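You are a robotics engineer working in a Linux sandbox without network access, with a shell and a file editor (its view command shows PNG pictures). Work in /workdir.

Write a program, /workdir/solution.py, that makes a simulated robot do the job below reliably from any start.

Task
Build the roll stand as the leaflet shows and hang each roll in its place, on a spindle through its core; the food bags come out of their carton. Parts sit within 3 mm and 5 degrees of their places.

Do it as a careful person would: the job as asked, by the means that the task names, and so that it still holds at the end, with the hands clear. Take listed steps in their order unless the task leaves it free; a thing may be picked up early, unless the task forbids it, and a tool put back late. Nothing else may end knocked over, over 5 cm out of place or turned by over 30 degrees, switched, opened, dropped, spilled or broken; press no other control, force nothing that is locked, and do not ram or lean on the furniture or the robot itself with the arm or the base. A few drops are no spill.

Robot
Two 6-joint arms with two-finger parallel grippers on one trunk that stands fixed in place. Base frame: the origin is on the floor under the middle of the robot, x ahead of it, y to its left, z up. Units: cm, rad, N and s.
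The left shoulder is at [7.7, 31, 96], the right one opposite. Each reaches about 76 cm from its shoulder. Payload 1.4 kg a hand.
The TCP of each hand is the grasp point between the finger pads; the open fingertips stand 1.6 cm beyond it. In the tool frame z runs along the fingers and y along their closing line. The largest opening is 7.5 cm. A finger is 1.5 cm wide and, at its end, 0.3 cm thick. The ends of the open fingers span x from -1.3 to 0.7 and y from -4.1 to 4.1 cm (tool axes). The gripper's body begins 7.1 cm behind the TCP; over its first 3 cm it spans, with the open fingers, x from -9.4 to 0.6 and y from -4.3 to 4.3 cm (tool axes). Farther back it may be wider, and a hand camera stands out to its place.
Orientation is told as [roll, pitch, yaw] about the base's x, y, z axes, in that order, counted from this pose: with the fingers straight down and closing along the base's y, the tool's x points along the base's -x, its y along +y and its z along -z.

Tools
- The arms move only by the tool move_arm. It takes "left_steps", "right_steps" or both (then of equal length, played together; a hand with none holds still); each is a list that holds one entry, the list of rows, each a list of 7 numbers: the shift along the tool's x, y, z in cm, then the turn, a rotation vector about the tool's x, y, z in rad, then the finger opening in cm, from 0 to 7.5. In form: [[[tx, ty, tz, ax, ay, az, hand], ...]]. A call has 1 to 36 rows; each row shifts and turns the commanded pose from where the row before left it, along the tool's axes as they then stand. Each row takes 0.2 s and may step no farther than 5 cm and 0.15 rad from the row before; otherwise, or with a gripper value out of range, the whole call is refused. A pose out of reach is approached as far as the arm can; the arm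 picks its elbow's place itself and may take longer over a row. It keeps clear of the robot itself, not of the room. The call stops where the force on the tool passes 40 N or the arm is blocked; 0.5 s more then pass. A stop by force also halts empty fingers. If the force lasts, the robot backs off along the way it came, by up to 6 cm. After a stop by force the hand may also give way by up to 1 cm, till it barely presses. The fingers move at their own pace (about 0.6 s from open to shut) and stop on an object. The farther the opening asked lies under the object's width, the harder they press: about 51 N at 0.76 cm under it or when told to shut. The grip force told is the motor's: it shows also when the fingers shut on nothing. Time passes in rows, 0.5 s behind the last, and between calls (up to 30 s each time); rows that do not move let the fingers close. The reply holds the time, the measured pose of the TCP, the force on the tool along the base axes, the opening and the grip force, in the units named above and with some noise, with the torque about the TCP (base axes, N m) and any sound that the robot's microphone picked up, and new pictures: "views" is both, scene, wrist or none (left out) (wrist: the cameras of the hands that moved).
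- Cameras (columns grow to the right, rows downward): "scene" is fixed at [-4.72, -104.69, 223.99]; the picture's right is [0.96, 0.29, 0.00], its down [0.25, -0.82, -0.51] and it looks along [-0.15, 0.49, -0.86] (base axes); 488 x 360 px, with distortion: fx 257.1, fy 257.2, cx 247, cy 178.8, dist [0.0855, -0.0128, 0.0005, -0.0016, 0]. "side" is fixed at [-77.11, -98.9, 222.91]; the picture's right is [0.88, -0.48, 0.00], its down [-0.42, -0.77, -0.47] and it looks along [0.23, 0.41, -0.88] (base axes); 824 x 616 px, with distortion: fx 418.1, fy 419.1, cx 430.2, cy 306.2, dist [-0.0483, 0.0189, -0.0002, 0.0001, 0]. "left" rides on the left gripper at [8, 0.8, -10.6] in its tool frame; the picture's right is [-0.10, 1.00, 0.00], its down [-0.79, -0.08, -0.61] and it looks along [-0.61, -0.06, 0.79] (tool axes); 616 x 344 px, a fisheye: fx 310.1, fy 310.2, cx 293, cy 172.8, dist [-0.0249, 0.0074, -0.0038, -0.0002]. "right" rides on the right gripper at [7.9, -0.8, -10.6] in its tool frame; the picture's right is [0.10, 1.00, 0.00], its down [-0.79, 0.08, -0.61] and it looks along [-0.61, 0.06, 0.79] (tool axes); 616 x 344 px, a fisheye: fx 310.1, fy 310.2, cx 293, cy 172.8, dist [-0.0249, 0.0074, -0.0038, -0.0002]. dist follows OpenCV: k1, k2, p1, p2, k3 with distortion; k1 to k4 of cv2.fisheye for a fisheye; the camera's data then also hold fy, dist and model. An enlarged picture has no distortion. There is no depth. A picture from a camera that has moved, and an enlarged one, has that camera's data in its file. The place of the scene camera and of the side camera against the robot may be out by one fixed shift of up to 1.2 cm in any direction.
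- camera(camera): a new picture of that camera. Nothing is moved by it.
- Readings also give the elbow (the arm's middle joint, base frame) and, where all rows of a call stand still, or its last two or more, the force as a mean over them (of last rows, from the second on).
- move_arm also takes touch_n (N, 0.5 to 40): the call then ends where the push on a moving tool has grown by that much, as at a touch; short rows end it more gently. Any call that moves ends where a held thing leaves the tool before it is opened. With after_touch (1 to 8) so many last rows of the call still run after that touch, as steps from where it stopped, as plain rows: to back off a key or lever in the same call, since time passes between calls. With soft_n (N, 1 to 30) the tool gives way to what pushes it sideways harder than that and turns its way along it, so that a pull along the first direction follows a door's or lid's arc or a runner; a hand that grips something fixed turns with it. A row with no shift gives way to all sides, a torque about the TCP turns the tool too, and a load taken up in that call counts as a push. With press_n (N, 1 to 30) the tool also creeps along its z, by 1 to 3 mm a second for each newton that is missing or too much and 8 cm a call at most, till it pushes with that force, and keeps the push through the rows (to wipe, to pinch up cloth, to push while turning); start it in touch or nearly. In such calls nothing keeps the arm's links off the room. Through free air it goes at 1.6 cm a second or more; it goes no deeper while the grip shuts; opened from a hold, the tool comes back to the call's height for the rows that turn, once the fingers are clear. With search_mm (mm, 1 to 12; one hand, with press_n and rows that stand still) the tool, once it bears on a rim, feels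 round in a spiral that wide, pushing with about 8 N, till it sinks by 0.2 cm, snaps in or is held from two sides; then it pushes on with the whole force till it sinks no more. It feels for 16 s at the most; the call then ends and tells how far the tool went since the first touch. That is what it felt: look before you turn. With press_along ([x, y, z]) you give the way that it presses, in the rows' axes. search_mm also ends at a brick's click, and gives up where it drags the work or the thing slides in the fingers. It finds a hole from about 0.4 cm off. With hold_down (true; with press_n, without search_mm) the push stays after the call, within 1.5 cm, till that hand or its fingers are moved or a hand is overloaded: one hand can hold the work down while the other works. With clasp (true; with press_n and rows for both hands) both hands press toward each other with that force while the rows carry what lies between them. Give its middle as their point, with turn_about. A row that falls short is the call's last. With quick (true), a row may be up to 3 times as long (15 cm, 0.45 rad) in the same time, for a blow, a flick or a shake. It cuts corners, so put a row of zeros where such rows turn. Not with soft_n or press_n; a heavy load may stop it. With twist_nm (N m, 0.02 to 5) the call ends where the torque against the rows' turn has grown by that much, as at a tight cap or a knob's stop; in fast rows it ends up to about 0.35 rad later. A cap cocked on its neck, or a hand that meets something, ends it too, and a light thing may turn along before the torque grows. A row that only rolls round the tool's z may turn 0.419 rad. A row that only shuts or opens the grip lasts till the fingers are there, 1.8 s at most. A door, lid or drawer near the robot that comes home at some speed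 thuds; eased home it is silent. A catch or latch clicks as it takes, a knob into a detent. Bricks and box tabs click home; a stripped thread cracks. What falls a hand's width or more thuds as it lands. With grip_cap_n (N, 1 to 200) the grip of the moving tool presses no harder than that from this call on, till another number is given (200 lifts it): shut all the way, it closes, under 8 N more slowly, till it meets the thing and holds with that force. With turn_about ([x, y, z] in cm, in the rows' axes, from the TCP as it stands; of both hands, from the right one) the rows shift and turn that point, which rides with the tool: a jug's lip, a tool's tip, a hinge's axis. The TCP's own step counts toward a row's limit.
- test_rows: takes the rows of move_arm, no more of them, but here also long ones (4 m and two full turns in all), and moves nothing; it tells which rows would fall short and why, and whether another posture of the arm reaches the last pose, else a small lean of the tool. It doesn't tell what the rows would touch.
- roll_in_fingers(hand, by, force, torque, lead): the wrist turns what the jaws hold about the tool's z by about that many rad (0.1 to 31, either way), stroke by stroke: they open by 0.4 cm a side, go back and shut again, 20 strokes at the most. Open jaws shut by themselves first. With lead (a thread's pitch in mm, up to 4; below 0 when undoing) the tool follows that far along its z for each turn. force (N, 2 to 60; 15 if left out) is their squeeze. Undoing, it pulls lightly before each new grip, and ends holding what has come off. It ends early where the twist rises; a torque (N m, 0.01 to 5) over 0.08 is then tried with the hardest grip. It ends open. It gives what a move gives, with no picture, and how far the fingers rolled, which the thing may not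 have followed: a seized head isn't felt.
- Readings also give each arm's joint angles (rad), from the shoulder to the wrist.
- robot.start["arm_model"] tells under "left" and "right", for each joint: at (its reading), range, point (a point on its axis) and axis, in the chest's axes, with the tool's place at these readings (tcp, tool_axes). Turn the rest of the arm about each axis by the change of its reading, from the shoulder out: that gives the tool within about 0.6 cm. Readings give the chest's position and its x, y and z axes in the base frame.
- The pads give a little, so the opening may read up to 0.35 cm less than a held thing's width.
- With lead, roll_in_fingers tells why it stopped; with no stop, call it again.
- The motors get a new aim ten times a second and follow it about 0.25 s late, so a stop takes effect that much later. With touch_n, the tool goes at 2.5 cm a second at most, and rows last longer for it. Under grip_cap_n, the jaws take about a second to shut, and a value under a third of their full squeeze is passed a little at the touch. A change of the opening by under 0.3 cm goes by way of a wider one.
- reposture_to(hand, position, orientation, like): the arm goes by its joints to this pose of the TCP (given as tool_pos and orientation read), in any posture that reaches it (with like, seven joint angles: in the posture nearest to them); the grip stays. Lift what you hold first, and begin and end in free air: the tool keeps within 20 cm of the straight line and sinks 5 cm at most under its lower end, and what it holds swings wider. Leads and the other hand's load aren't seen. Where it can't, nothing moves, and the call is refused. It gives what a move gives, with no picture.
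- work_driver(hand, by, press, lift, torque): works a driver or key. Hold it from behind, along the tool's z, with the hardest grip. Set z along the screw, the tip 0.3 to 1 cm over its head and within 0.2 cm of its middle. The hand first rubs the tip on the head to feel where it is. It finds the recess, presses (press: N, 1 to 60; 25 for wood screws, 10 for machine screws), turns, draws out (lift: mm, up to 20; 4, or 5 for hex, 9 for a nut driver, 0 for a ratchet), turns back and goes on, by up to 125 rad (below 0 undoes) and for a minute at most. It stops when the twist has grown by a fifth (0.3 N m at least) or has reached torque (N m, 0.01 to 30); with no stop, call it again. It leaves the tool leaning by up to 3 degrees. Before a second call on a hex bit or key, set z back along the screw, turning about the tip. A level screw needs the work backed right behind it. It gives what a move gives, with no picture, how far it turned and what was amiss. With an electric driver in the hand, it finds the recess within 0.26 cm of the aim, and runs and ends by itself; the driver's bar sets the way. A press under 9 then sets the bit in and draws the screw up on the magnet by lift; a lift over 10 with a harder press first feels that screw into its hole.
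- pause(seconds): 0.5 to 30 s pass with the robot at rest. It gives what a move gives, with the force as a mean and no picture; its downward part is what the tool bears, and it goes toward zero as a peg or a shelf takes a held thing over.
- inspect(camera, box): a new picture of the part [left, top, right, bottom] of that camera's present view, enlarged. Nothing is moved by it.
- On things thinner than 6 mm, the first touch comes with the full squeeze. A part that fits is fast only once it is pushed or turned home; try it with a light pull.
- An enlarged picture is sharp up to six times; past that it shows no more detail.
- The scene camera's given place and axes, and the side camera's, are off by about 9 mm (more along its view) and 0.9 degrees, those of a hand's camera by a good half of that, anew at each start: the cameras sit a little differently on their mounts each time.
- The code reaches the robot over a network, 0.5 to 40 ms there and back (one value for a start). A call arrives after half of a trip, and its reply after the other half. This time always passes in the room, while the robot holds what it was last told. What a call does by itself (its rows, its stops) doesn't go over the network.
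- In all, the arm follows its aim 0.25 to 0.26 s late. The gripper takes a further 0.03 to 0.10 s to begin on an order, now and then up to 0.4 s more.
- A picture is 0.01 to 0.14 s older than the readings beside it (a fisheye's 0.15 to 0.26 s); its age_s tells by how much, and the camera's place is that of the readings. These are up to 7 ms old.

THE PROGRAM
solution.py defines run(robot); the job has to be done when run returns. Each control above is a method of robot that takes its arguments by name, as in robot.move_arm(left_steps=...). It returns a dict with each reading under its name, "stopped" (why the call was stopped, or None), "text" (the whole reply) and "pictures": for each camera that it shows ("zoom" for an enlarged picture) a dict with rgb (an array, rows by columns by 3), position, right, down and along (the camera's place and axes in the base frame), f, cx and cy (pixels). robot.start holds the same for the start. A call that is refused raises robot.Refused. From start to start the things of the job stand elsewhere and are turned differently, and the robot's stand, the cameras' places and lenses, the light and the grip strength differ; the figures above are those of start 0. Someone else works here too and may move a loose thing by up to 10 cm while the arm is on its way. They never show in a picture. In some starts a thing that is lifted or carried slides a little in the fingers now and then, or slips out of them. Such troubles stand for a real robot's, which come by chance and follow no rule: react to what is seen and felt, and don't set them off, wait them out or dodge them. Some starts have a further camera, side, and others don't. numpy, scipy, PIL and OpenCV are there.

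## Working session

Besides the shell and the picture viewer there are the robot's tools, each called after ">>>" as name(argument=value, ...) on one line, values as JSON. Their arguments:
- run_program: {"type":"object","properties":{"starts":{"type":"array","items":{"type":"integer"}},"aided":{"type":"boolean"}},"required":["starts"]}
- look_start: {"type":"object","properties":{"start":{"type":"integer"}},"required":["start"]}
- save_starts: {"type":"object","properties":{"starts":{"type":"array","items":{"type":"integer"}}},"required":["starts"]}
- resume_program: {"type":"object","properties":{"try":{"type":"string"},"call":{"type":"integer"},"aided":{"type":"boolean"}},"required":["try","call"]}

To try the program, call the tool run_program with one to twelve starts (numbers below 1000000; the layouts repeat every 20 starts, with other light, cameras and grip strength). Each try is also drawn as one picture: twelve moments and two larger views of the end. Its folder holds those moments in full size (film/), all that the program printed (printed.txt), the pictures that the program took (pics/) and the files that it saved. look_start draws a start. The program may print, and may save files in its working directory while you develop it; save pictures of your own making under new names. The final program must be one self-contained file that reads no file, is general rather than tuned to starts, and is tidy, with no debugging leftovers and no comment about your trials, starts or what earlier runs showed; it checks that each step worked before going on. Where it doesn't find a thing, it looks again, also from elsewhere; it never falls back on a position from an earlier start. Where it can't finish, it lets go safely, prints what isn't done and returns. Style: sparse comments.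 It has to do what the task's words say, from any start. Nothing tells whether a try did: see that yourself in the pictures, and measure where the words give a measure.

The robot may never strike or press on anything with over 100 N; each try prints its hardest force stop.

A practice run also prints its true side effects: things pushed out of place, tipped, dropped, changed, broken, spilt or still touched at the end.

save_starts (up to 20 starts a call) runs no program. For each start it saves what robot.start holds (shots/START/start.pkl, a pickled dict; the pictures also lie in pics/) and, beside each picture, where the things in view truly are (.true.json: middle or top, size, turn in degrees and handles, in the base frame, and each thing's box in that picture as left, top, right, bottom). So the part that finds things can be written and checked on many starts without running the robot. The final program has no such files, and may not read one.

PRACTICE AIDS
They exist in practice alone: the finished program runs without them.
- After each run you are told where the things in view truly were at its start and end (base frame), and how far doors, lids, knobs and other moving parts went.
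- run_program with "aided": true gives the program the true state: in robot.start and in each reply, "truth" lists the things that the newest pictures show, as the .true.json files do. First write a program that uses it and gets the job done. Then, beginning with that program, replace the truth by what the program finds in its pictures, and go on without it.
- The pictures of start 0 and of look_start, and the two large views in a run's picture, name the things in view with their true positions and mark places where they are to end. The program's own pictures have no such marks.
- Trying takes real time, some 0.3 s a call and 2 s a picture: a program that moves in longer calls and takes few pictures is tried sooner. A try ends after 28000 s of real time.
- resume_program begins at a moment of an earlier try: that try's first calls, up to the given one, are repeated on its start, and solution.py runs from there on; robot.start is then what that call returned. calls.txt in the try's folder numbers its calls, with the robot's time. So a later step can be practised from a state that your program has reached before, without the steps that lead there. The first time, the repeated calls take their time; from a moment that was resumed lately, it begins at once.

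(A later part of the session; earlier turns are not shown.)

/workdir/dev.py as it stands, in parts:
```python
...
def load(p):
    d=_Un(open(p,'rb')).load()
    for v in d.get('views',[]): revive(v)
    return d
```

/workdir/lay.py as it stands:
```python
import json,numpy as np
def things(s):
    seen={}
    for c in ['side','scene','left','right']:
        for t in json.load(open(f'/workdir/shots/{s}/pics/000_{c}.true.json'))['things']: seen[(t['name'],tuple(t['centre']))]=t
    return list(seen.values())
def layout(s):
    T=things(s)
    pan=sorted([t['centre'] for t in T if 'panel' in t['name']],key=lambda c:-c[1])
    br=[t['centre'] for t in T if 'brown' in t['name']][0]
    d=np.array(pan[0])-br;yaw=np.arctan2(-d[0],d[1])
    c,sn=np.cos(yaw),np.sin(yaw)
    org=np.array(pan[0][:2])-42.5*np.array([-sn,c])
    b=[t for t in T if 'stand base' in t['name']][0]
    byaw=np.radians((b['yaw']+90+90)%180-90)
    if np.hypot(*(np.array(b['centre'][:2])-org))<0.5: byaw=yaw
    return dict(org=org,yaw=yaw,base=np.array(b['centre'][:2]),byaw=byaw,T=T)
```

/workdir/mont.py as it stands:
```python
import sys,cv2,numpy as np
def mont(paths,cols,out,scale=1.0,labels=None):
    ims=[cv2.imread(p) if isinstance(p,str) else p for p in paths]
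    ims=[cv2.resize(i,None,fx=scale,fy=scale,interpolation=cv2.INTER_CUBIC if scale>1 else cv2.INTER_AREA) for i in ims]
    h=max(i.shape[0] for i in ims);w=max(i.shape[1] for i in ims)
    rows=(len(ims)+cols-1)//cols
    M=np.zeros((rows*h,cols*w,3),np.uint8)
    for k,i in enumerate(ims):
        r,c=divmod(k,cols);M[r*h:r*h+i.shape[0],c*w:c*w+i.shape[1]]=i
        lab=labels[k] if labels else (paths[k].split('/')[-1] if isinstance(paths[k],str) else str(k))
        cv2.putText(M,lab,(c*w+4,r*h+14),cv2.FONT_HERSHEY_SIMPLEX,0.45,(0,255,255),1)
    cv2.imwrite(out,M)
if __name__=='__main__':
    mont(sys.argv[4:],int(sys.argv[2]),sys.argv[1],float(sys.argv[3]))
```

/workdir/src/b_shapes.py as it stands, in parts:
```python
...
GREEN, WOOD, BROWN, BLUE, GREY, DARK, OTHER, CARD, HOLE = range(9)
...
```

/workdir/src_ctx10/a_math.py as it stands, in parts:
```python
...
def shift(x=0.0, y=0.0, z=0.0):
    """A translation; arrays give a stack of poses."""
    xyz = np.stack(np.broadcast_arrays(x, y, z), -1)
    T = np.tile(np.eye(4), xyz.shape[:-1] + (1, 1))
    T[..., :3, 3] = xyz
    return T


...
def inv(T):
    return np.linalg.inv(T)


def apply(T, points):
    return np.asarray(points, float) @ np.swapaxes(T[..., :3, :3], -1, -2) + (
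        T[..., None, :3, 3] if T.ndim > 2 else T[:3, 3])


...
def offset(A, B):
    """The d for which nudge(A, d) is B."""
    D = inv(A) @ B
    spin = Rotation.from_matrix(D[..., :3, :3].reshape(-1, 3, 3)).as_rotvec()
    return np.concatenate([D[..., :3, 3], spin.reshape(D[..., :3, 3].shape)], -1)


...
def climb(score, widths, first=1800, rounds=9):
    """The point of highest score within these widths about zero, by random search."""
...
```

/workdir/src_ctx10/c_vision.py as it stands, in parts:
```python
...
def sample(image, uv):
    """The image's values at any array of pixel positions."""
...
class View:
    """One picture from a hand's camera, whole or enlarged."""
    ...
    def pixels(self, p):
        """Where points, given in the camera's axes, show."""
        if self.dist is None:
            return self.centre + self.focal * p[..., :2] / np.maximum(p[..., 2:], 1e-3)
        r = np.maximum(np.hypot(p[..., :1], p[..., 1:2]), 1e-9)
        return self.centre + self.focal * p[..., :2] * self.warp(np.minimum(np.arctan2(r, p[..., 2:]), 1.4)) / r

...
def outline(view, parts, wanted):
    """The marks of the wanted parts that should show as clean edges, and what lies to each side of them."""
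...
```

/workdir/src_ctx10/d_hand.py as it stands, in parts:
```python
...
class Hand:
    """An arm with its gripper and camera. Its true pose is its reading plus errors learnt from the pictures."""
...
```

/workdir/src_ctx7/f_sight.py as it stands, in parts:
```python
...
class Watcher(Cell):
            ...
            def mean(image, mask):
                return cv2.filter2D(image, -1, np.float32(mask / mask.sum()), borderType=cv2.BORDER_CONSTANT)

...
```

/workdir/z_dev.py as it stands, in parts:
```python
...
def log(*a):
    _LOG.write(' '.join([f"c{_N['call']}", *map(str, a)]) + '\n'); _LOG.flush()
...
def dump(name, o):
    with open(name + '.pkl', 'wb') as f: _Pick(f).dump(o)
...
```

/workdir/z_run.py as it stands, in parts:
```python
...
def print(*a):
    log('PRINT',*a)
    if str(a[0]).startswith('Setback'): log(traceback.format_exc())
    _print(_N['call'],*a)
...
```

```bash
cd /workdir; python3 ends.py 'runs/027_start*' | cut -c1-200; grep -A1 "jaws .* 0 " runs/027_start114/log.txt | grep -v "^--" | paste - - | awk '{print $1,$3,$NF}' | tr '\n' ';'; echo; python3 lg.py 027_start114 2 52 64 | grep -v "fit[0-9]\|^[0-9]* \*" | cut -c1-170;  python3 lg.py 027_start114 2 310 320 | grep -v "fit[0-9]\|^[0-9]* \*" | cut -c1-170
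```

```text
027_start101  si -0.15/-0.00 sp  0.06/ 0.09 br -0.04/ 0.08 sp  0.06/ 0.05 bl -0.05/-0.04 sp -0.05/-0.03 wh  0.04/ 0.04 sp -0.06/-0.03 pan -0.01 -0.09 rail -0.04 -0.06
027_start102  si -0.06/-0.01 sp  0.04/ 0.09 br -0.05/ 0.08 sp  0.04/ 0.15 bl -0.14/-0.05 sp -0.04/ 0.01 wh -0.04/-0.00 sp -0.04/ 0.06 pan 0.01 -0.02 rail -0.07 -0.13
027_start103  si  0.07/ 0.04 sp  0.07/-0.01 br -0.01/ 0.03 sp  0.10/ 0.04 bl  0.02/ 0.01 sp  0.12/ 0.11 wh  0.03/-0.01 sp  0.14/ 0.08 pan -0.05 -0.04 rail 0.11 -0.01
027_start104  si -0.11/-0.03 sp -0.11/-0.01 br -0.03/-0.02 sp -0.13/-0.05 bl -0.05/-0.02 sp  0.04/-0.00 wh  0.00/ 0.07 sp  0.10/ 0.07 pan 0.04 -0.05 rail -0.09 -0.01
027_start105  si  0.00/ 0.05 sp  0.00/-0.03 br -0.00/ 0.10 sp -0.00/ 0.02 bl -0.00/ 0.05 sp -0.00/-0.00 wh -0.00/-0.02 sp -0.00/ 0.02 pan -0.10 0.00 rail -0.06 -0.04
027_start108  si -0.12/-0.10 sp -0.01/-0.06 br -0.11/ 0.01 sp -0.01/-0.01 bl -0.10/-0.01 sp  0.10/ 0.09 wh  0.02/ 0.07 sp  0.02/ 0.09 pan -0.08 -0.02 rail 0.01 -0.01
027_start109  si -0.13/-0.11 sp  0.07/ 0.06 br -0.01/ 0.07 sp -0.01/ 0.03 bl -0.09/-0.04 sp  0.11/ 0.11 wh -0.07/ 0.01 sp  0.03/ 0.06 pan -0.05 0.15 rail 0.05 -0.05
027_start111  si -0.02/-0.03 sp  0.08/ 0.03 br -0.01/ 0.06 sp  0.09/ 0.06 bl  0.01/-0.01 sp  0.11/ 0.12 wh -0.09/-0.08 sp  0.02/ 0.08 pan -0.18 -0.02 rail 0.01 -0.02
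027_start112  si  0.02/ 0.01 sp  0.03/ 0.05 br -0.02/ 0.07 sp  0.08/ 0.12 bl -0.08/-0.02 sp -0.08/-0.04 wh -0.03/ 0.04 sp -0.03/ 0.03 pan -0.01 -0.09 rail 0.04 -0.14
runs/027_start114 -
027_start116  si -0.17/-0.08 sp  0.03/ 0.11 br -0.09/ 0.03 sp  0.01/ 0.04 bl -0.11/-0.05 sp -0.01/ 0.05 wh -0.03/-0.00 sp  0.07/ 0.05 pan 0.05 0.05 rail -0.05 0.05
027_start119  si -0.10/-0.09 sp  0.00/-0.02 br  0.00/ 0.05 sp  0.00/-0.06 bl -0.10/-0.04 sp -0.10/-0.11 wh -0.10/-0.09 sp  0.00/ 0.07 pan 0.00 0.10 rail 0.00 0.00
roll 44 true rms 0.056 mean -0.048 est rms 0.053 err rms 0.046 err mean -0.048 max 0.17
spindle 44 true rms 0.063 mean 0.021 est rms 0.057 err rms 0.048 err mean -0.015 max 0.14
c60 left 0.0;c78 left 0.0;c97 left 0.01;c121 left 0.98;c174 left 0.95;c205 left 0.0;c222 left 0.69;c234 right 0.7;c263 left 0.7;c307 right 3.53;c316 left 0.0;c334 left 0.0;c361 right 3.49;c370 left 0.02;c397 left 0.0;c422 right 3.5;c433 left 1.01;c461 left 0.03;c483 left 1.03;c562 right 4.28;c573 left 0.0;c592 left 0.0;c617 right 4.27;c628 left 0.0;c654 left 0.0;c679 right 4.3;c688 left 0.02;c705 left 0.0;c730 right 4.26;c740 left 0.01;c757 left 0.01;
== runs/027_start114/log.txt
52 seek left panel
53 =SEEN panel (-0.1,38.7,6.2) tilt 0 h 11.8 err (-0.1,0,0|0.5) -> True -> True
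53 go left (40.9,35,85.9|180,40,-180) ->  off (0.11,-0.05,0.03|0.1,0.1,0) F 3,2,0 w 7.5
55 jaws left 2.00 -> w 1.96
56 settle left (40.9,35,85.1|180,40,-180) 0.25
57 slide left (40.9,35,80.5|180,40,-180) ->  off (1.98,0.15,2.12|-0.1,-5.2,-0.6) F -2,0,6 w 1.96
58 settle left (40.9,35,80.4|180,40,-180) 0.20 5
60 jaws left 0 -> w 0.0
61 jaws left 2.00 -> w 1.98
62 slide left (40.9,35,85.9|180,40,-180) ->  off (-3.39,-0.07,-3.64|-0.3,8.5,0.3) F -2,-1,-3 w 1.98
63 forget panel
63 !! fill the fingers did not close on the panel
63 PRINT Setback: the fingers did not close on the panel.
63 RECOVER 1 t=209
64 rise left 1.50
== runs/027_start114/log.txt
310 go left (33.5,24.1,81.4|-180,34,-180) ->  off (-0.13,0.02,0.05|-0.2,-0.4,0) F 2,-1,2 w 7.5
311 settle left (33.5,24.1,80.4|-180,34,-180) 0.50
312 seek left spindle
313 =SEEN spindle (-0.1,27.7,1.8) tilt 15 h 1.5 err (0.1,0.1,0|0.3)
313 =SEEN silver (-4.7,-33.2,4.3) tilt 22 h 5.1 err (-0.2,-0.1,0.4|-0.2) -> True -> True
313 jaws left 2.70 -> w 2.7
314 settle left (33.5,24.1,79.6|-180,34,-180) 0.25
315 slide left (33.5,24.1,77|-180,34,-180) ->  off (-0.06,0.02,-0.04|0,0.1,0.2) F 4,-1,-1 w 2.7
316 settle left (33.5,24.1,76.9|-180,34,-180) 0.20 5
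316 jaws left 0 -> w 0.0
317 jaws left 2.70 -> w 2.69
318 slide left (33.5,24.1,80.4|-180,34,-180) ->  off (0.03,-0.1,0.12|-0.1,-0.1,-0.1) F -1,0,-3 w 2.69
319 forget spindle
319 !! load the fingers did not close on the spindle
319 PRINT Setback: the fingers did not close on the spindle.
319 RECOVER 1 t=816
320 rise left 1.50
```

```bash
cd /workdir && python3 lg.py 027_start114 3 0 12 | cut -c1-170 | head -50; python3 lg.py 027_start114 3 46 62 | cut -c1-220 | grep -v "~"; grep "^c5[5-9] reply\|^c6[0-2] reply" runs/027_start114/log.txt | cut -c1-400
```

```text
== runs/027_start114/log.txt
0 find_board
0 jaws left 6.00 -> w 6.02
1 watch left .
3 calibrate left .
5 fit1 0.4s 112:0.56 79:0.82 79:0.49
5 *camera (-0.03,0.05,0.01|0,0,0.5) sd (0.03,0.03,0.05|0.1,0.1,0.2) -> False
5 locate left .
5 fit2 0.9s 872:0.83
5 *left (0.4,0.21,0.06|0.2,-0.4,0.1) sd (0.09,0.04,0.05|0.1,0.2,0.1)
5 fit3 1.1s 873:0.83
5 *left (0.83,3.07,-1.51|0.2,-0.4,0.1) sd (0.09,0.04,0.05|0.1,0.2,0.1)
5 fit4 1.8s 872:0.83
5 *left (-0.01,-2.65,1.63|0.2,-0.4,0.1) sd (0.09,0.04,0.05|0.1,0.2,0.1)
5 fit5 2.3s 920:0.48
5 *left (0.52,3.21,-0.56|-0.2,-0.1,0) sd (0.09,0.05,0.06|0.1,0.2,0.1)
5 fit6 1.8s 802:0.55
5 *left (0.22,-2.54,0.55|0.9,-0.5,0.1) sd (0.12,0.06,0.07|0.1,0.2,0.1)
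5 fit7 2.5s 866:0.67
5 *left (-1.44,0.54,0.06|0.2,-0.4,0.3) sd (0.1,0.05,0.06|0.1,0.2,0.1)
5 fit8 1.9s 913:0.48
5 *left (-2.31,0.69,0.99|-0.2,-0.3,0.1) sd (0.09,0.05,0.06|0.1,0.2,0.1)
5 fit9 1.4s 868:0.83
5 *left (-2.45,-2.32,1.59|0.2,-0.5,0.2) sd (0.08,0.04,0.05|0.1,0.2,0.1)
5 fit10 1.7s 910:0.48
5 *left (-1.88,3.54,-0.58|-0.3,-0.3,0.1) sd (0.09,0.05,0.06|0.1,0.2,0.1)
5 fit11 2.1s 795:0.56
5 *left (-2.18,-2.21,0.52|0.8,-0.6,0.1) sd (0.12,0.06,0.06|0.1,0.2,0.1)
5 fit12 1.7s 881:0.82
5 *left (2.84,-0.12,0.1|0.2,-0.3,0.1) sd (0.09,0.04,0.05|0.1,0.2,0.1)
5 fit13 2.2s 862:0.60
5 *left (-0.37,3.32,-1.42|0.2,-1,0.2) sd (0.12,0.05,0.06|0.1,0.2,0.1)
5 fit14 2.1s 880:0.82
5 *left (2.42,-2.98,1.67|0.2,-0.3,0.1) sd (0.09,0.04,0.05|0.1,0.2,0.1)
5 fit15 2.3s 926:0.47
5 *left (2.95,2.89,-0.52|-0.2,0,-0.1) sd (0.09,0.05,0.06|0.1,0.2,0.1)
5 fit16 2.9s 822:0.48
5 *left (2.34,-2.8,0.5|0.9,-0.2,0.1) sd (0.14,0.06,0.07|0.1,0.2,0.1)
5 watch left .
7 calibrate left .
9 fit17 0.8s 113:0.54 78:0.83 80:0.09
9 *camera (-0.06,-0.01,0.38|0,0,1) sd (0.04,0.04,0.11|0.1,0.1,0.2) -> False
9 locate left .
9 fit18 2.3s 865:0.91
9 *left (-0.06,-0.14,-0.46|0.2,0.6,-0.2) sd (0.09,0.04,0.06|0.1,0.1,0.1)
9 fit19 1.8s 877:0.92
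9 *left (-0.34,2.78,-1.38|-0.5,0.7,-0.4) sd (0.09,0.04,0.05|0.1,0.1,0.1)
9 fit20 2.0s 864:0.91
9 *left (0.13,-3.15,0.84|0.2,0.6,-0.2) sd (0.09,0.04,0.06|0.1,0.1,0.1)
9 fit21 2.0s 825:0.57
== runs/027_start114/log.txt
46 fit78 0.4s 393:0.95
46 *left (-1.16,-2.06,-0.33|2.4,-0.8,0.7) sd (0.03,0.04,0.05|0.1,0.1,0.1)
46 try_place panel . . -> 0.81 (0,38.7,0.3|0,0,0)
46 RACK panel (0,38.7,0.3|0,0,0) True
46 try_place panel . . -> 0.85 (0,42.5,0.3|0,0,0)
46 RACK panel (0,42.5,0.3|0,0,0) True
46 try_place rail . . -> 0.91 (0,31.1,0.8|0,0,0)
46 RACK rail (0,31.1,0.8|0,0,0) True
46 try_place rail . . -> 0.96 (0,34.9,0.8|0,0,0)
46 RACK rail (0,34.9,0.8|0,0,0) True
46 try_place spindle . . -> 0.97 (0,17.9,1.8|0,0,0)
46 RACK spindle (0,17.9,1.8|0,0,0) True
46 try_place spindle . . -> 0.96 (0,21.2,1.8|0,0,0)
46 RACK spindle (0,21.2,1.8|0,0,0) True
46 try_place spindle . . -> 0.92 (0,24.5,1.8|0,0,0)
46 RACK spindle (0,24.5,1.8|0,0,0) True
46 try_place spindle . . -> 0.92 (0,27.8,1.8|0,0,0)
46 RACK spindle (0,27.8,1.8|0,0,0) True
46 find base .
46 try_place base . . -> 0.82 (-3.1,0.6,0|0,0,-1)
46 try_place base . . -> 0.82 (-3.1,0.6,0|0,0,-1) -> True
46 FOUND base (-3.1,0.6,0|0,0,-1)
46 =SEEN base (-3.1,0.6,1.4) tilt 0 h 2.8 err (0,0,0.1|0.2)
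46 find carton .
46 try_place carton . . -> 0.59 (0.5,-40.9,0.1|0,0,0)
46 try_place carton . . -> 0.59 (0.5,-40.9,0.1|0,0,0)
46 try_place carton . . -> 0.22 (-2.2,-26.8,0.2|-2,2,-179)
46 try_place carton . . -> 0.25 (1,-26.7,0.4|2,-1,1)
46 try_place carton . . -> 0.16 (-1.8,-25.5,-0.1|9,-5,180)
46 try_place carton . . -> 0.19 (0.7,-25.7,0|-10,2,0)
46 try_place carton . . -> 0.29 (19.4,-22.7,2.3|-12,1,91)
46 try_place carton . . -> 0.31 (18.5,-23.3,2.7|-5,-3,-91)
46 try_place carton . . -> 0.14 (-3.5,-33.8,0.3|-11,0,176)
46 try_place carton . . -> 0.23 (-3,-33.5,1.6|11,2,-5)
46 try_place carton . . -> 0.33 (19.5,-15.4,3.2|-7,-4,88)
46 try_place carton . . -> 0.28 (19.4,-16.1,3.1|5,3,-93)
46 scan .
46 jaws right 7.50 -> w 7.49
47 watch right .
49 fit79 0.1s 154:0.99
49 *right (-0.14,0.12,-0.03|0.1,-0.1,-0.3) sd (0.12,0.14,0.14|0.2,0.2,0.1)
49 try_place carton . . -> 0.67 (0.6,-40.8,0|0,0,0)
49 try_place carton . . -> 0.65 (0.6,-40.8,0|0,0,0)
49 try_place carton . . -> 0.21 (-2.1,-26.9,0.2|0,0,-179)
49 try_place carton . . -> 0.23 (0.9,-26.8,0.1|0,1,1)
49 try_place carton . . -> 0.66 (0.3,-40.8,0.1|0,0,0)
49 try_place carton . . -> 0.47 (0.2,-40.8,0|0,0,180)
49 try_place carton . . -> 0.28 (-2.1,-40.8,0|0,0,0)
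49 try_place carton . . -> 0.34 (-4.8,-40.8,0|0,0,180)
49 try_place carton . . -> 0.24 (-3.1,-34.7,-0.3|6,0,1)
49 try_place carton . . -> 0.24 (-3.5,-34.7,-0.3|-7,0,-179)
49 try_place carton . . -> 0.13 (0.7,-25.4,0.5|-2,1,13)
49 try_place carton . . -> 0.11 (0.4,-25.7,0.4|0,1,-167) -> True
49 FOUND carton (0.6,-40.8,0|0,0,0)
49 =SEEN carton (0.2,-40.7,3.6) tilt 0 h 7.2 err (0.2,-0.1,0|0.3)
49 find silver .
49 try_place silver . . -> 0.39 (0.3,-33.5,2|0,0,0)
49 try_place silver . . -> 0.08 (0,-18.2,1.7|0,0,0)
49 try_place silver . . -> 0.28 (0,-26.4,2|0,0,0)
49 try_place silver . . -> 0.39 (0.3,-33.5,2|0,0,0)
49 try_place silver . . -> 0.65 (-4.2,-33.6,2|0,0,-179)
49 try_place silver . . -> 0.38 (-4.3,-34.3,1.8|0,1,173)
49 try_place silver . . -> 0.65 (-4.2,-33.7,2.4|0,0,1)
49 try_place silver . . -> 0.45 (-4.2,-33.4,1.5|0,1,6)
49 try_place silver . . -> 0.47 (-19.8,17.4,0.5|0,0,90) -> True
49 FOUND silver (-4.2,-33.7,2.4|0,0,1)
49 =SEEN silver (-4.3,-33.4,1.8) tilt 23 h 4.6 err (0.1,-0.2,0.6|0.2)
49 find brown .
49 try_place brown . . -> 0.92 (-0.1,-19.1,2.2|0,0,0) -> True
49 FOUND brown (-0.1,-19.1,2.2|0,0,0)
49 =SEEN brown (0,-18.8,2.2) tilt 0 h 4.3 err (-0.1,-0.3,0|0.5)
49 find blue .
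49 try_place blue . . -> 0.87 (0,-26.4,2|0,0,0)
49 try_place blue . . -> 0.12 (-0.2,-18.2,1.8|0,0,0)
49 try_place blue . . -> 0.87 (0,-26.4,2|0,0,0)
49 try_place blue . . -> 0.09 (0.2,-33.3,1.8|0,0,0) -> True
49 FOUND blue (0,-26.4,2|0,0,0)
49 =SEEN blue (0,-26.1,1.8) tilt 0 h 3.6 err (0,-0.3,0.2|0.7)
49 find white .
49 try_place white . . -> 0.82 (-5.5,-40.8,2.4|0,0,-1)
49 try_place white . . -> 0.82 (-5.5,-40.8,2.4|0,0,-1)
49 try_place white . . -> 0.82 (-5.5,-40.8,2.3|0,0,-1)
49 try_place white . . -> 0.6 (-8.8,-40.6,2.2|0,0,0)
49 try_place white . . -> 0.42 (-11.3,-40.6,2.2|0,0,-1)
49 try_place white . . -> 0.41 (-3.5,-40.7,2.3|0,0,0)
49 try_place white . . -> 0.0 (-0.1,-40.8,2.3|0,0,0)
49 try_place white . . -> 0.19 (-0.1,-18.5,2|0,0,0)
49 try_place white . . -> 0.21 (-0.3,-25.8,1.9|0,0,0)
49 try_place white . . -> 0.1 (0,-33.5,1.9|0,0,1) -> True
49 FOUND white (-5.5,-40.8,2.3|0,0,-1)
49 =SEEN white (-5.5,-40.8,2.3) tilt 0 h 4.1 err (0,0,0|-0.4)
49 STEP t=160
49 fill right panel left panel
49 TAKE left panel x-4.7 z5.4 l0.7 s0.0
49 jaws left 7.50 -> w 7.5
50 go left (41.1,35,86.9|-180,40,-180) ->  off (-0.03,0.01,0.13|-0.2,0,0.2) F 1,0,1 w 7.5
51 settle left (41.1,35,85.9|-180,40,-180) 0.50
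52 seek left panel
52 sight . panel
53 recheck . . .
53 fit80 0.4s 583:0.99
53 *left (-1.38,0.02,0.64|0.1,0.2,-0.3) sd (0.07,0.02,0.07|0.1,0.1,0.1)
53 *panel (-0.18,0.02,0.01|0,-0.1,0.1) sd (0.15,0.04,0.05|0.2,0.2,0.2) 48:0.99 18:0.97
53 =SEEN panel (-0.1,38.7,6.2) tilt 0 h 11.8 err (-0.1,0,0|0.5) -> True -> True
53 go left (40.9,35,85.9|180,40,-180) ->  off (0.11,-0.05,0.03|0.1,0.1,0) F 3,2,0 w 7.5
55 fit81 0.4s 587:0.98
55 *left (-0.06,-0.14,0.02|0.1,0.1,0.1) sd (0.05,0.02,0.05|0.1,0.1,0.1)
55 *panel (0.01,0,0|0,0,0) sd (0.09,0.03,0.03|0.1,0.1,0.2) 51:0.97 22:0.93
55 jaws left 2.00 -> w 1.96
56 settle left (40.9,35,85.1|180,40,-180) 0.25
57 slide left (40.9,35,80.5|180,40,-180) ->  off (1.98,0.15,2.12|-0.1,-5.2,-0.6) F -2,0,6 w 1.96
58 settle left (40.9,35,80.4|180,40,-180) 0.20 5
60 jaws left 0 -> w 0.0
61 jaws left 2.00 -> w 1.98
62 slide left (40.9,35,85.9|180,40,-180)
```

```bash
cd /workdir && grep -n "calibrate\|\*camera\|locate" runs/027_start114/log.txt | cut -c1-150; grep -h "\*camera" runs/02[4-7]_*/log.txt | wc -l; for d in runs/02[4-7]_*; do echo -n "${d#runs/} "; grep -B1 "\*camera" $d/log.txt | grep fit | awk '{printf "%s,%s,%s | ", $4,$5,$6}' | sed 's/[0-9]*://g'; echo; done; ls runs/027_start114/pics | head -20
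```

```text
5:c3 calibrate left . 
7:c5     *camera (-0.03,0.05,0.01|0,0,0.5) sd (0.03,0.03,0.05|0.1,0.1,0.2) 
9:c5 locate left . 
41:c7 calibrate left . 
43:c9     *camera (-0.06,-0.01,0.38|0,0,1) sd (0.04,0.04,0.11|0.1,0.1,0.2) 
45:c9 locate left . 
77:c11 calibrate left . 
79:c13     *camera (-0.1,0,-0.49|0,0,0) sd (0.03,0.04,0.07|0.1,0.1,0.2) 
81:c13 locate left . 
85:c15 calibrate left . 
87:c17     *camera (-0.07,0,0.2|0,0,0.2) sd (0.03,0.03,0.05|0.1,0.1,0.2) 
89:c17 locate left . 
121:c19 locate left . 
157:c22 calibrate right . 
159:c24     *camera (-0.02,0.06,-0.16|0,0,-0.2) sd (0.03,0.03,0.04|0.1,0.1,0.1) 
161:c24 locate right . 
202:c43 locate left . 
639:c105 locate left . 
79
024_start11 0.95,0.96,0.88 | 0.91,0.94,0.96 | 
024_start15 0.90,0.93,0.90 | 0.96,0.99,0.88 | 
024_start16 0.95,0.88,0.96 | 0.92,0.80,0.91 | 
024_start19 0.98,0.90,0.93 | 0.91,0.88,0.93 | 
024_start2 0.92,0.87,0.93 | 0.92,0.83,0.87 | 
024_start5 0.96,0.88,0.96 | 0.92,0.81,1.00 | 
024_start8 0.96,0.92,0.93 | 0.95,0.91,1.00 | 
024_start9 0.98,0.92,0.94 | 0.96,0.90,0.99 | 
025_start15 0.91,0.92,0.85 | 0.96,0.93,0.99 | 
025_start21 0.87,0.96,0.90 | 0.91,0.82,0.99 | 
025_start24 0.92,0.89,0.92 | 0.94,0.90,1.00 | 
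025_start27 0.96,0.99,0.85 | 0.93,0.86,0.91 | 
025_start32 0.98,0.90,0.94 | 0.92,0.88,0.97 | 
025_start35 0.97,0.90,0.94 | 0.95,0.86,1.00 | 
025_start37 0.95,0.89,0.93 | 0.98,0.88,0.96 | 
025_start38 0.94,0.91,0.89 | 1.00,0.93,0.96 | 
025_start43 0.95,0.93,0.92 | 0.95,0.90,0.98 | 
025_start46 0.93,0.96,0.91 | 0.97,0.84,0.97 | 
025_start53 0.96,0.93,0.93 | 0.96,0.93,0.89 | 
025_start60 0.92,0.90,0.97 | 0.95,0.86,0.96 | 
026_start15 0.97,0.99,0.88 | 0.94,0.88,0.90 | 
026_start27 0.95,0.89,0.92 | 0.93,0.85,0.93 | 
026_start66 0.94,0.91,0.89 | 0.94,0.83,0.87 | 
026_start70 0.96,0.92,0.97 | 0.95,0.94,0.91 | 
026_start73 0.94,0.91,0.93 | 0.92,0.81,1.00 | 
026_start78 0.93,0.92,0.89 | 0.96,0.91,1.00 | 
027_start101 0.94,0.90,0.91 | 0.85,0.74,1.00 | 
027_start102 0.92,0.90,0.85 | 0.96,0.91,0.92 | 
027_start103 0.95,0.98,0.88 | 0.96,0.93,0.93 | 
027_start104 0.95,0.93,0.90 | 0.98,0.92,0.96 | 
027_start105 0.92,0.91,0.85 | 0.93,0.82,0.93 | 
027_start108 0.95,0.93,0.91 | 0.95,0.94,0.91 | 
027_start109 0.96,0.99,0.88 | 0.96,0.91,1.00 | 
027_start111 1.00,1.00,0.96 | 0.93,0.95,0.98 | 
027_start112 0.97,0.92,0.95 | 0.66,0.92,0.42 | 
027_start114 0.56,0.82,0.49 | 0.54,0.83,0.09 | 0.39,0.46,0.69 | 0.67,1.00,0.43 | 0.96,1.00,0.94 | 
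027_start116 0.92,0.92,0.86 | 0.94,0.89,0.92 | 
027_start119 1.00,0.91,0.96 | 0.94,0.88,0.98 | 
000_left.json
000_left.png
000_right.json
000_right.png
000_scene.json
000_scene.png
000_side.json
000_side.png
004_left.json
004_left.png
005_zoom.json
005_zoom.png
006_zoom.json
006_zoom.png
009_left.json
009_left.png
010_zoom.json
010_zoom.png
011_zoom.json
011_zoom.png
```

```bash
cd /workdir && python3 - <<'EOF'
import cv2,numpy as np
ims=[cv2.imread(f'runs/027_start114/fit{n:03d}.jpg') for n in (1,17)]
print([i.shape for i in ims])
rows=[]
for i in ims:
    a=i[:516];b=cv2.resize(i[516:1440],(516,516));c=cv2.resize(i[1440:],(516,516));rows.append(np.hstack([a,b,c]))
cv2.imwrite('v/a.png',cv2.resize(np.vstack(rows),None,fx=0.8,fy=0.8))
EOF
```

```text
[(2364, 924, 3), (2364, 924, 3)]
```

View /workdir/v/a.png

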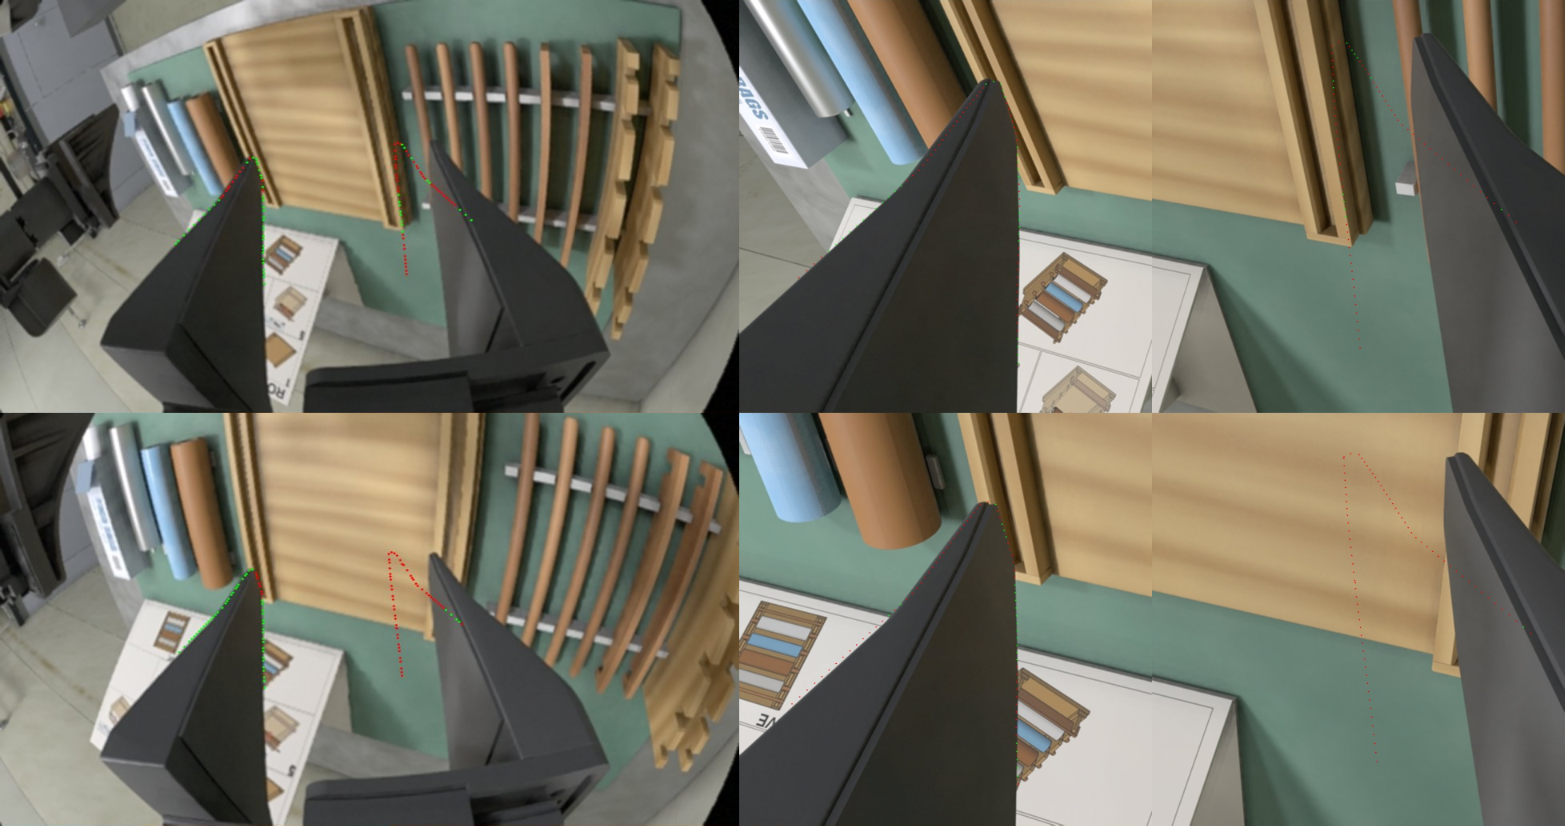

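```bash
cd /workdir && grep -n "def climb" -A16 src/a_math.py; sed -n 1,93p src/c_vision.py | sed -n 3,93p; cat dev.py; cat runs/027_start114/pics/004_left.json | head -c 700
```

```text
122:def climb(score, widths, first=1800, rounds=9):
123-    """The point of highest score within these widths about zero, by random search."""
124-    tries = RANDOM.uniform(-1, 1, (first, len(widths))) * widths
125-    for k in range(rounds):
126-        scores = np.concatenate([score(some) for some in np.array_split(tries, len(tries) // 300)])
127-        best = tries[np.argsort(-scores)[:20]]
128-        tries = np.repeat(best, 30, 0) + RANDOM.normal(size=(600, len(widths))) * widths * 0.25 * 0.72 ** k
129-        tries = np.vstack([best, np.clip(tries, -np.array(widths), widths)])
130-    return best[0]
131-
132-
133-class Chain:
134-    """Kinematics of one arm: a yaw joint, three pitch joints and a yaw-roll wrist."""
135-
136-    JOINTS = [0, 1, 3, 4, 5, 6]
137-    LEVEL = np.array([0, 0, np.pi / 2, 0, np.pi / 2, 0])
138-
# ---------------------------------------------------------------- seeing

# log(R/G) and log(B/G) of each colour: its middle, the half-length of its streak and its width.
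CHROMA = {GREEN: ((-0.28, -0.135), (0.07, 0.04), 0.07), WOOD: ((0.25, -0.53), (0.08, -0.22), 0.065),
          BROWN: ((0.39, -0.46), (0.08, -0.2), 0.075), BLUE: ((-0.27, 0.2), (0.08, -0.04), 0.08),
          GREY: ((0.0, -0.05), (0.01, -0.11), 0.07)}
# How well a colour seen (columns) stands for a colour expected (rows).
AKIN = np.array([[1, 0.02, 0.02, 0.1, 0.2, 0.5], [0.02, 1, 0.6, 0.02, 0.06, 0.3], [0.02, 0.6, 1, 0.02, 0.1, 0.4],
                 [0.1, 0.02, 0.02, 1, 0.3, 0.2], [0.25, 0.1, 0.1, 0.3, 1, 0.6], [0.2, 0.2, 0.2, 0.2, 0.8, 1],
                 [0.8, 0.6, 0.6, 0.8, 0.8, 0.8], [0.1, 0.8, 1, 0.5, 0.9, 1], [0.1, 0.9, 1, 0.1, 0.6, 1]], np.float32)


def camera_pose(picture):
    T = along(picture["position"])
    T[:3, :3] = Rotation.from_matrix(np.array([picture[k] for k in ("right", "down", "along")]).T).as_matrix()
    return T


def sample(image, uv):
    """The image's values at any array of pixel positions."""
    if image.ndim > 2 and image.shape[2] > 4:
        return np.concatenate([sample(image[..., :4].copy(), uv), sample(image[..., 4:].copy(), uv)], -1)
    flat = np.asarray(uv, np.float32).reshape(-1, 2)
    padded = np.zeros((-(-max(len(flat), 1) // 1024) * 1024, 2), np.float32)
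    padded[:len(flat)] = flat
    out = cv2.remap(image, padded.reshape(-1, 1024, 2), None, cv2.INTER_LINEAR, borderMode=cv2.BORDER_REPLICATE)
    return out.reshape(len(padded), -1)[:len(flat)].reshape(uv.shape[:-1] + image.shape[2:])


def chroma_of(rgb):
    return np.log((rgb[..., [0, 2]] + 4) / (rgb[..., 1:2] + 4))


def colour_odds(chroma, blur=0.0, sharpness=1.0):
    odds = []
    for middle, streak, width in CHROMA.values():
        d, streak = chroma - np.float32(middle), np.float32(streak)
        d = d - np.clip(d @ streak / (streak @ streak), -1, 1)[..., None] * streak
        odds.append((1 + (d ** 2).sum(-1) / (4 * ((width / sharpness) ** 2 + blur))) ** -4)
    return np.stack(odds, -1)


def white_balance(picture):
    """The gains of R, G and B that bring the picture's colours nearest to the known ones."""
    rgb = cv2.blur(picture["rgb"].astype(np.float32), (3, 3))[::8, ::8].reshape(-1, 3)
    chroma = chroma_of(rgb[(rgb.max(1) > 50) & (rgb.max(1) < 250)])
    red, blue = climb(lambda d: np.log(colour_odds(chroma - d[:, None], 0, 1.6).sum(-1) + 0.01).sum(1), [0.4] * 2, 600, 3)
    return np.exp([-1.08 * red, 0, -1.08 * blue]).astype(np.float32)


class View:
    """One picture from a hand's camera, whole or enlarged."""

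    def __init__(self, picture, camera, gains):
        self.camera, self.blockers = camera, []
        self.dist = picture["dist"] if picture.get("model") == "fisheye" else None
        self.focal = np.array([picture["f"], picture.get("fy", picture["f"])])
        self.centre = np.array([picture["cx"], picture["cy"]]) - 0.5
        self.rgb = cv2.GaussianBlur(picture["rgb"] * gains, (0, 0), 0.7)
        self.size = np.array(self.rgb.shape[1::-1])
        odds = colour_odds(chroma_of(self.rgb), (2.0 / (self.rgb[..., 1] + 4)) ** 2)
        odds /= odds.sum(-1, keepdims=True)
        dark = np.clip((38 - self.rgb.max(-1, keepdims=True)) / 24, 0, 1)
        dark = dark * np.maximum(odds[..., GREY:], dark ** 2)
        self.colours = np.concatenate([odds * (1 - dark), dark], -1).astype(np.float32)
        self.akin = self.colours @ AKIN.T

    @property
    def pose(self):
        return self.camera.pose

    def frozen(self, moving):
        """A copy that stays good after the hands have gone on."""
        view = copy.copy(self)
        view.camera = Part("camera", None, self.pose)
        view.blockers = [Part(part.name, part.shape, part.pose) for part in moving]
        return view

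    def warp(self, angle):
        a2 = angle ** 2
        return angle * (1 + a2 * (self.dist[0] + a2 * (self.dist[1] + a2 * (self.dist[2] + a2 * self.dist[3]))))

    def pixels(self, p):
        """Where points, given in the camera's axes, show."""
        if self.dist is None:
            return self.centre + self.focal * p[..., :2] / np.maximum(p[..., 2:], 1e-3)
        r = np.maximum(np.hypot(p[..., :1], p[..., 1:2]), 1e-9)
        return self.centre + self.focal * p[..., :2] * self.warp(np.minimum(np.arctan2(r, p[..., 2:]), 1.4)) / r

    def rays(self, uv):
        m = (uv - self.centre) / self.focal
"""offline helpers"""
import glob,pickle,json,time
for f in sorted(glob.glob('/workdir/src/[a-y]_*.py')): exec(compile(open(f).read(),f,'exec'))
from lay import layout
from mont import mont
np.set_printoptions(precision=2,suppress=True,linewidth=170)
def rpy(p,o):
    T=shift(*p);T[:3,:3]=Rotation.from_euler('xyz',o).as_matrix();return T@FINGERS_DOWN
class H:
    def __init__(s,pose,mount): s.place=pose;s.mount=mount
    @property
    def pose(s): return s.place
def hand_parts(h,w):
    return [Part('f',FINGERS[s],shift(0,s*w/2,0),h) for s in(-1,1)]+[Part('palm',PALM,np.eye(4),h)]
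def truth_parts(s):
    L=layout(s);B=flat_pose(*L['org'],BOARD_Z,L['yaw'])
    P=[Part('board',BOARD,B),Part('rack',RACK,B),Part('leaflet',LEAFLET,B),Part('base',BASE,flat_pose(*L['base'],BOARD_Z,L['byaw']))]
    for t in L['T']:
        n=t['name'];c=t['centre'];y=np.radians(t['yaw'])
        if abs(wrap(y-L['yaw']))<0.012:y=L['yaw']
        if 'panel' in n:P.append(Part('panel',PANEL,flat_pose(c[0],c[1],75,y)))
        if 'rail' in n:P.append(Part('rail',RAIL,flat_pose(c[0],c[1],75.5,y)))
        if 'spindle' in n:P.append(Part('spindle',SPINDLE,flat_pose(*c,y)))
        if 'carton' in n:P+= [Part('carton',CARTON,B@shift(0.3,-40.7,0)),Part('flap',FLAP,B@shift(0.3,-40.7,0))]
        for k in ROLLS:
            if n.startswith(k):P.append(Part(k,ROLLS[k],flat_pose(*c,y)))
    return P
def draw(view,parts,wanted=None,sc=2,gamma=0.7):
    m=outline(view,parts,wanted or parts);pl,me=edges_near(view,m,4,3)
    im=cv2.resize((255*(view.rgb[...,::-1]/255)**gamma).astype(np.uint8),None,fx=sc,fy=sc,interpolation=cv2.INTER_CUBIC)
    hit=((np.abs(pl)<1.3)&(me>0.06)).any(1)
    for uv,h,sd in zip(m['uv'],hit,m['sides']):
        cv2.circle(im,tuple(((uv+.5)*sc*16-8).astype(int)),14,((0,255,0) if sd[0]!=sd[1] else (255,200,0)) if h else (0,0,255),-1,cv2.LINE_AA,4)
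    return im
PAL=np.array([(60,160,60),(60,200,240),(20,80,170),(240,140,40),(170,170,170),(0,0,0),(255,0,255)],np.float32)
def classes(view): return (view.colours@PAL[:6]).astype(np.uint8)
def bgr(view,g=0.7): return (255*(view.rgb[...,::-1]/255)**g).astype(np.uint8)
class R: pass
_SH={**{k:v for k,v in list(globals().items()) if isinstance(v,Shape)},**{'roll:'+k:v for k,v in ROLLS.items()},**{f'finger:{k}':v for k,v in FINGERS.items()}}
class _Un(pickle.Unpickler):
    def persistent_load(s,k): return None if k=='robot' else globals()[k[6:]] if k.startswith('class:') else _SH.get(k)
def revive(v):
    rgb=v.rgb;cam,bl=v.camera,v.blockers;pic=dict(rgb=rgb,f=v.focal[0],fy=v.focal[1],cx=v.centre[0]+.5,cy=v.centre[1]+.5)
    if v.dist is not None: pic.update(dist=v.dist,model='fisheye')
    G=cv2.GaussianBlur;cv2.GaussianBlur=lambda a,*k:a
    try: v.__init__(pic,cam,np.ones(3,np.float32))
    finally: cv2.GaussianBlur=G
    v.blockers=bl
def load(p):
    d=_Un(open(p,'rb')).load()
    for v in d.get('views',[]): revive(v)
    return d
{"position": [24.06, 27.26, 112.31], "right": [0.2051, 0.8684, -0.4515], "down": [0.8049, 0.1128, 0.5827], "along": [0.5569, -0.4829, -0.6758], "f": 310.1, "cx": 293.0, "cy": 172.8, "fy": 310.2, "dist": [-0.0249, 0.0074, -0.0038, -0.0002], "model": "fisheye", "age_s": 0.195}
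```

```bash
cd /workdir && cat > t_cal.py <<'EOF'
from dev import *
from PIL import Image
import os,re
S=pickle.load(open('shots/0/start.pkl','rb'))
NOM={n:Hand(n,S).camera.place for n in ('left','right')}
def pic(f):
    d=json.load(open(f[:-4]+'.json'));d['rgb']=np.array(Image.open(f).convert('RGB'));return d
def data():
    if os.path.exists('v/cal.pkl'): return pickle.load(open('v/cal.pkl','rb'))
    D=[]
    for d in sorted(glob.glob('runs/02[4-7]_*')):
        st=sorted(glob.glob(d+'/step*.pkl'))
        if not st: continue
        c=load(st[0])['cell'];fs=sorted(glob.glob(d+'/pics/*.png'))
        for k,f in enumerate(fs[:40]):
            m=re.search(r'_(left|right)\.png',f)
            if m and 'zoom' in fs[k+1] and '000_' not in f:
                h=getattr(c,m[1]);D.append(dict(f=f,z=fs[k+1:k+3],name=m[1],place=h.camera.place,gains=h.gains))
    pickle.dump(D,open('v/cal.pkl','wb'));return D
if __name__=='__main__':
    for k in range(1,20,6):
        s=pickle.load(open(f'shots/{k}/start.pkl','rb'));print([offset(NOM[n],Hand(n,s).camera.place) for n in NOM])
    D=data();O=np.array([offset(NOM[d['name']],d['place']) for d in D])
    bad=np.abs(O[:,:3]).max(1)>1.15
    for d,o in zip(np.array(D)[bad],O[bad]): print(d['f'],o[:3],np.degrees(o[3:]))
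    good=np.array(['114' not in d['f'] for d in D]);print(len(D),O[good].mean(0),O[good].std(0),np.abs(O[good]).max(0))
EOF
python3 t_cal.py
```

```text
[array([ 0.05, -0.03,  0.04, -0.  , -0.  ,  0.  ]), array([ 0.01,  0.  ,  0.  ,  0.  , -0.  ,  0.  ])]
[array([ 0.04, -0.04, -0.01,  0.  , -0.  , -0.  ]), array([ 0.04, -0.05,  0.  ,  0.  , -0.  , -0.  ])]
[array([ 0.14, -0.08, -0.  , -0.  ,  0.  , -0.  ]), array([ 0.13,  0.1 ,  0.07,  0.  , -0.  , -0.  ])]
[array([ 0.03, -0.09, -0.05, -0.  , -0.  ,  0.  ]), array([ 0.06, -0.01, -0.02, -0.  , -0.  ,  0.  ])]
runs/024_start16/pics/004_left.png [ 0.   -0.05  1.79] [0.04 0.05 0.04]
runs/025_start32/pics/010_right.png [-0.21  0.16  1.47] [-0.05 -0.07  0.06]
runs/025_start46/pics/004_left.png [ 0.38 -0.28  1.54] [ 0.1   0.05 -0.38]
runs/027_start109/pics/010_right.png [-0.34  0.78  1.27] [ 0.02 -0.05  0.31]
runs/027_start112/pics/011_right.png [ 0.17  0.5  -1.71] [-0.02 -0.05  0.1 ]
runs/027_start114/pics/004_left.png [ 1.16  0.91 -0.91] [-0.11 -0.01  1.73]
runs/027_start114/pics/009_left.png [ 1.16  0.91 -0.91] [-0.11 -0.01  1.73]
runs/027_start114/pics/014_left.png [ 1.16  0.91 -0.91] [-0.11 -0.01  1.73]
runs/027_start114/pics/019_left.png [ 1.16  0.91 -0.91] [-0.11 -0.01  1.73]
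79 [ 0.09  0.09  0.26 -0.   -0.    0.  ] [0.33 0.32 0.57 0.   0.   0.  ] [0.74 0.83 1.79 0.   0.   0.01]
```

```bash
cd /workdir && cat > t_cal2.py <<'EOF'
from t_cal import *
def coarse(hand,view,mode):
    marks = outline(view, hand.body, hand.fingers)
    points = apply(inv(view.pose), marks["point"])
    out = marks["normal"] * marks["lit"][:, None]
    light = np.log(view.rgb.mean(-1) + 8)
    tinted = view.colours[..., :GREY].sum(-1)
    def old(d):
        uv = view.pixels(points - d[:, None])
        return np.tanh(sample(light, uv + 2.5*out) - sample(light, uv - 2.5*out)).mean(1)
    both=np.dstack([light,tinted])
    def new(d):
        uv = view.pixels(points - d[:, None])
        return sum(np.tanh(sample(both, uv + k*out) - sample(both, uv - k*out)).mean((1,2)) for k in (2.5,7))
    return climb(old,[1.8]*3) if mode==0 else climb(old,[1.6,1.6,3.2]) if mode==1 else climb(new,[1.6,1.6,3.2],3600)
for d in data():
    h=Hand(d['name'],S)
    for f,s in zip(h.fingers,(-1,1)): f.place=shift(y=s*3.0)
    h.camera.place=NOM[d['name']];v=View(pic(d['f']),h.camera,d['gains']);ref=offset(NOM[d['name']],d['place'])[:3]
    R=np.array([[coarse(h,v,m) for _ in range(2)] for m in (0,1,2)]);E=np.linalg.norm((R-ref)*(1,1,.5),axis=2)
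    if E.max()>0.2: print(d['f'][5:],ref,E.ravel(),R[2].ravel())
EOF
time python3 t_cal2.py
```

```text
024_start2/pics/004_left.png [ 0.28 -0.09 -0.3 ] [0.21 0.22 0.21 0.22 0.11 0.11] [ 0.24 -0.17 -0.19  0.24 -0.18 -0.21]
025_start21/pics/004_left.png [ 0.06 -0.14 -0.42] [0.07 0.08 0.08 0.05 0.3  0.28] [ 0.02 -0.35 -0.    0.02 -0.34 -0.03]
025_start32/pics/003_left.png [-0.56  0.18  0.17] [0.08 0.09 0.09 0.11 0.26 0.26] [-0.57 -0.    0.54 -0.57 -0.    0.55]
025_start32/pics/010_right.png [-0.21  0.16  1.47] [0.19 0.19 2.11 2.13 0.08 0.08] [-0.19  0.12  1.59 -0.2   0.12  1.6 ]
025_start37/pics/010_right.png [ 0.69  0.31 -0.03] [0.1  0.1  0.11 0.09 0.21 0.22] [0.69 0.18 0.29 0.69 0.17 0.31]
025_start43/pics/010_right.png [-0.25 -0.09 -0.25] [0.08 0.09 0.08 0.1  0.21 0.22] [-0.23 -0.24  0.04 -0.24 -0.25  0.07]
026_start15/pics/011_right.png [0.6  0.51 0.65] [0.13 0.12 0.11 0.12 0.23 0.22] [0.63 0.36 0.99 0.62 0.36 0.98]
026_start73/pics/011_right.png [ 0.39  0.18 -0.73] [0.13 0.14 0.13 0.13 0.33 0.32] [ 0.35 -0.04 -0.23  0.34 -0.04 -0.27]
027_start101/pics/010_right.png [ 0.   -0.57 -0.14] [0.16 0.16 0.18 0.16 0.31 0.3 ] [ 0.01 -0.76  0.34  0.02 -0.76  0.34]
027_start103/pics/004_left.png [ 0.49 -0.4   0.47] [0.12 0.11 0.13 0.14 0.21 0.2 ] [ 0.48 -0.53  0.79  0.48 -0.52  0.79]
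027_start105/pics/011_right.png [-0.22 -0.2   0.12] [0.14 0.13 0.11 0.14 0.23 0.22] [-0.24 -0.39  0.41 -0.25 -0.38  0.39]
027_start109/pics/010_right.png [-0.34  0.78  1.27] [0.06 0.06 0.06 0.05 0.23 0.24] [-0.34  0.62  1.59 -0.33  0.6   1.59]
027_start112/pics/011_right.png [ 0.17  0.5  -1.71] [0.06 0.06 0.05 0.05 0.34 0.33] [ 0.04  0.41 -1.1   0.05  0.42 -1.13]
027_start114/pics/004_left.png [ 1.16  0.91 -0.91] [1.61 0.21 1.78 1.78 1.9  1.89] [0.4  0.22 2.28 0.41 0.24 2.3 ]
027_start114/pics/009_left.png [ 1.16  0.91 -0.91] [1.61 1.61 1.75 1.75 1.84 1.84] [0.41 0.28 2.2  0.41 0.28 2.2 ]
027_start114/pics/014_left.png [ 1.16  0.91 -0.91] [1.34 1.34 1.6  1.62 1.82 1.82] [0.4  0.29 2.14 0.4  0.28 2.14]
027_start114/pics/019_left.png [ 1.16  0.91 -0.91] [1.61 1.61 1.88 1.89 1.87 1.87] [0.4  0.25 2.25 0.4  0.26 2.24]
027_start114/pics/028_right.png [ 0.56  0.3  -0.69] [0.11 0.12 0.09 0.11 0.2  0.21] [ 0.55  0.17 -0.38  0.55  0.16 -0.38]
027_start119/pics/010_right.png [ 0.2  -0.13  0.75] [0.1  0.08 0.09 0.09 0.2  0.2 ] [ 0.19 -0.27  1.04  0.19 -0.27  1.05]
real	1m38.699s
user	1m36.786s
sys	0m1.798s
```

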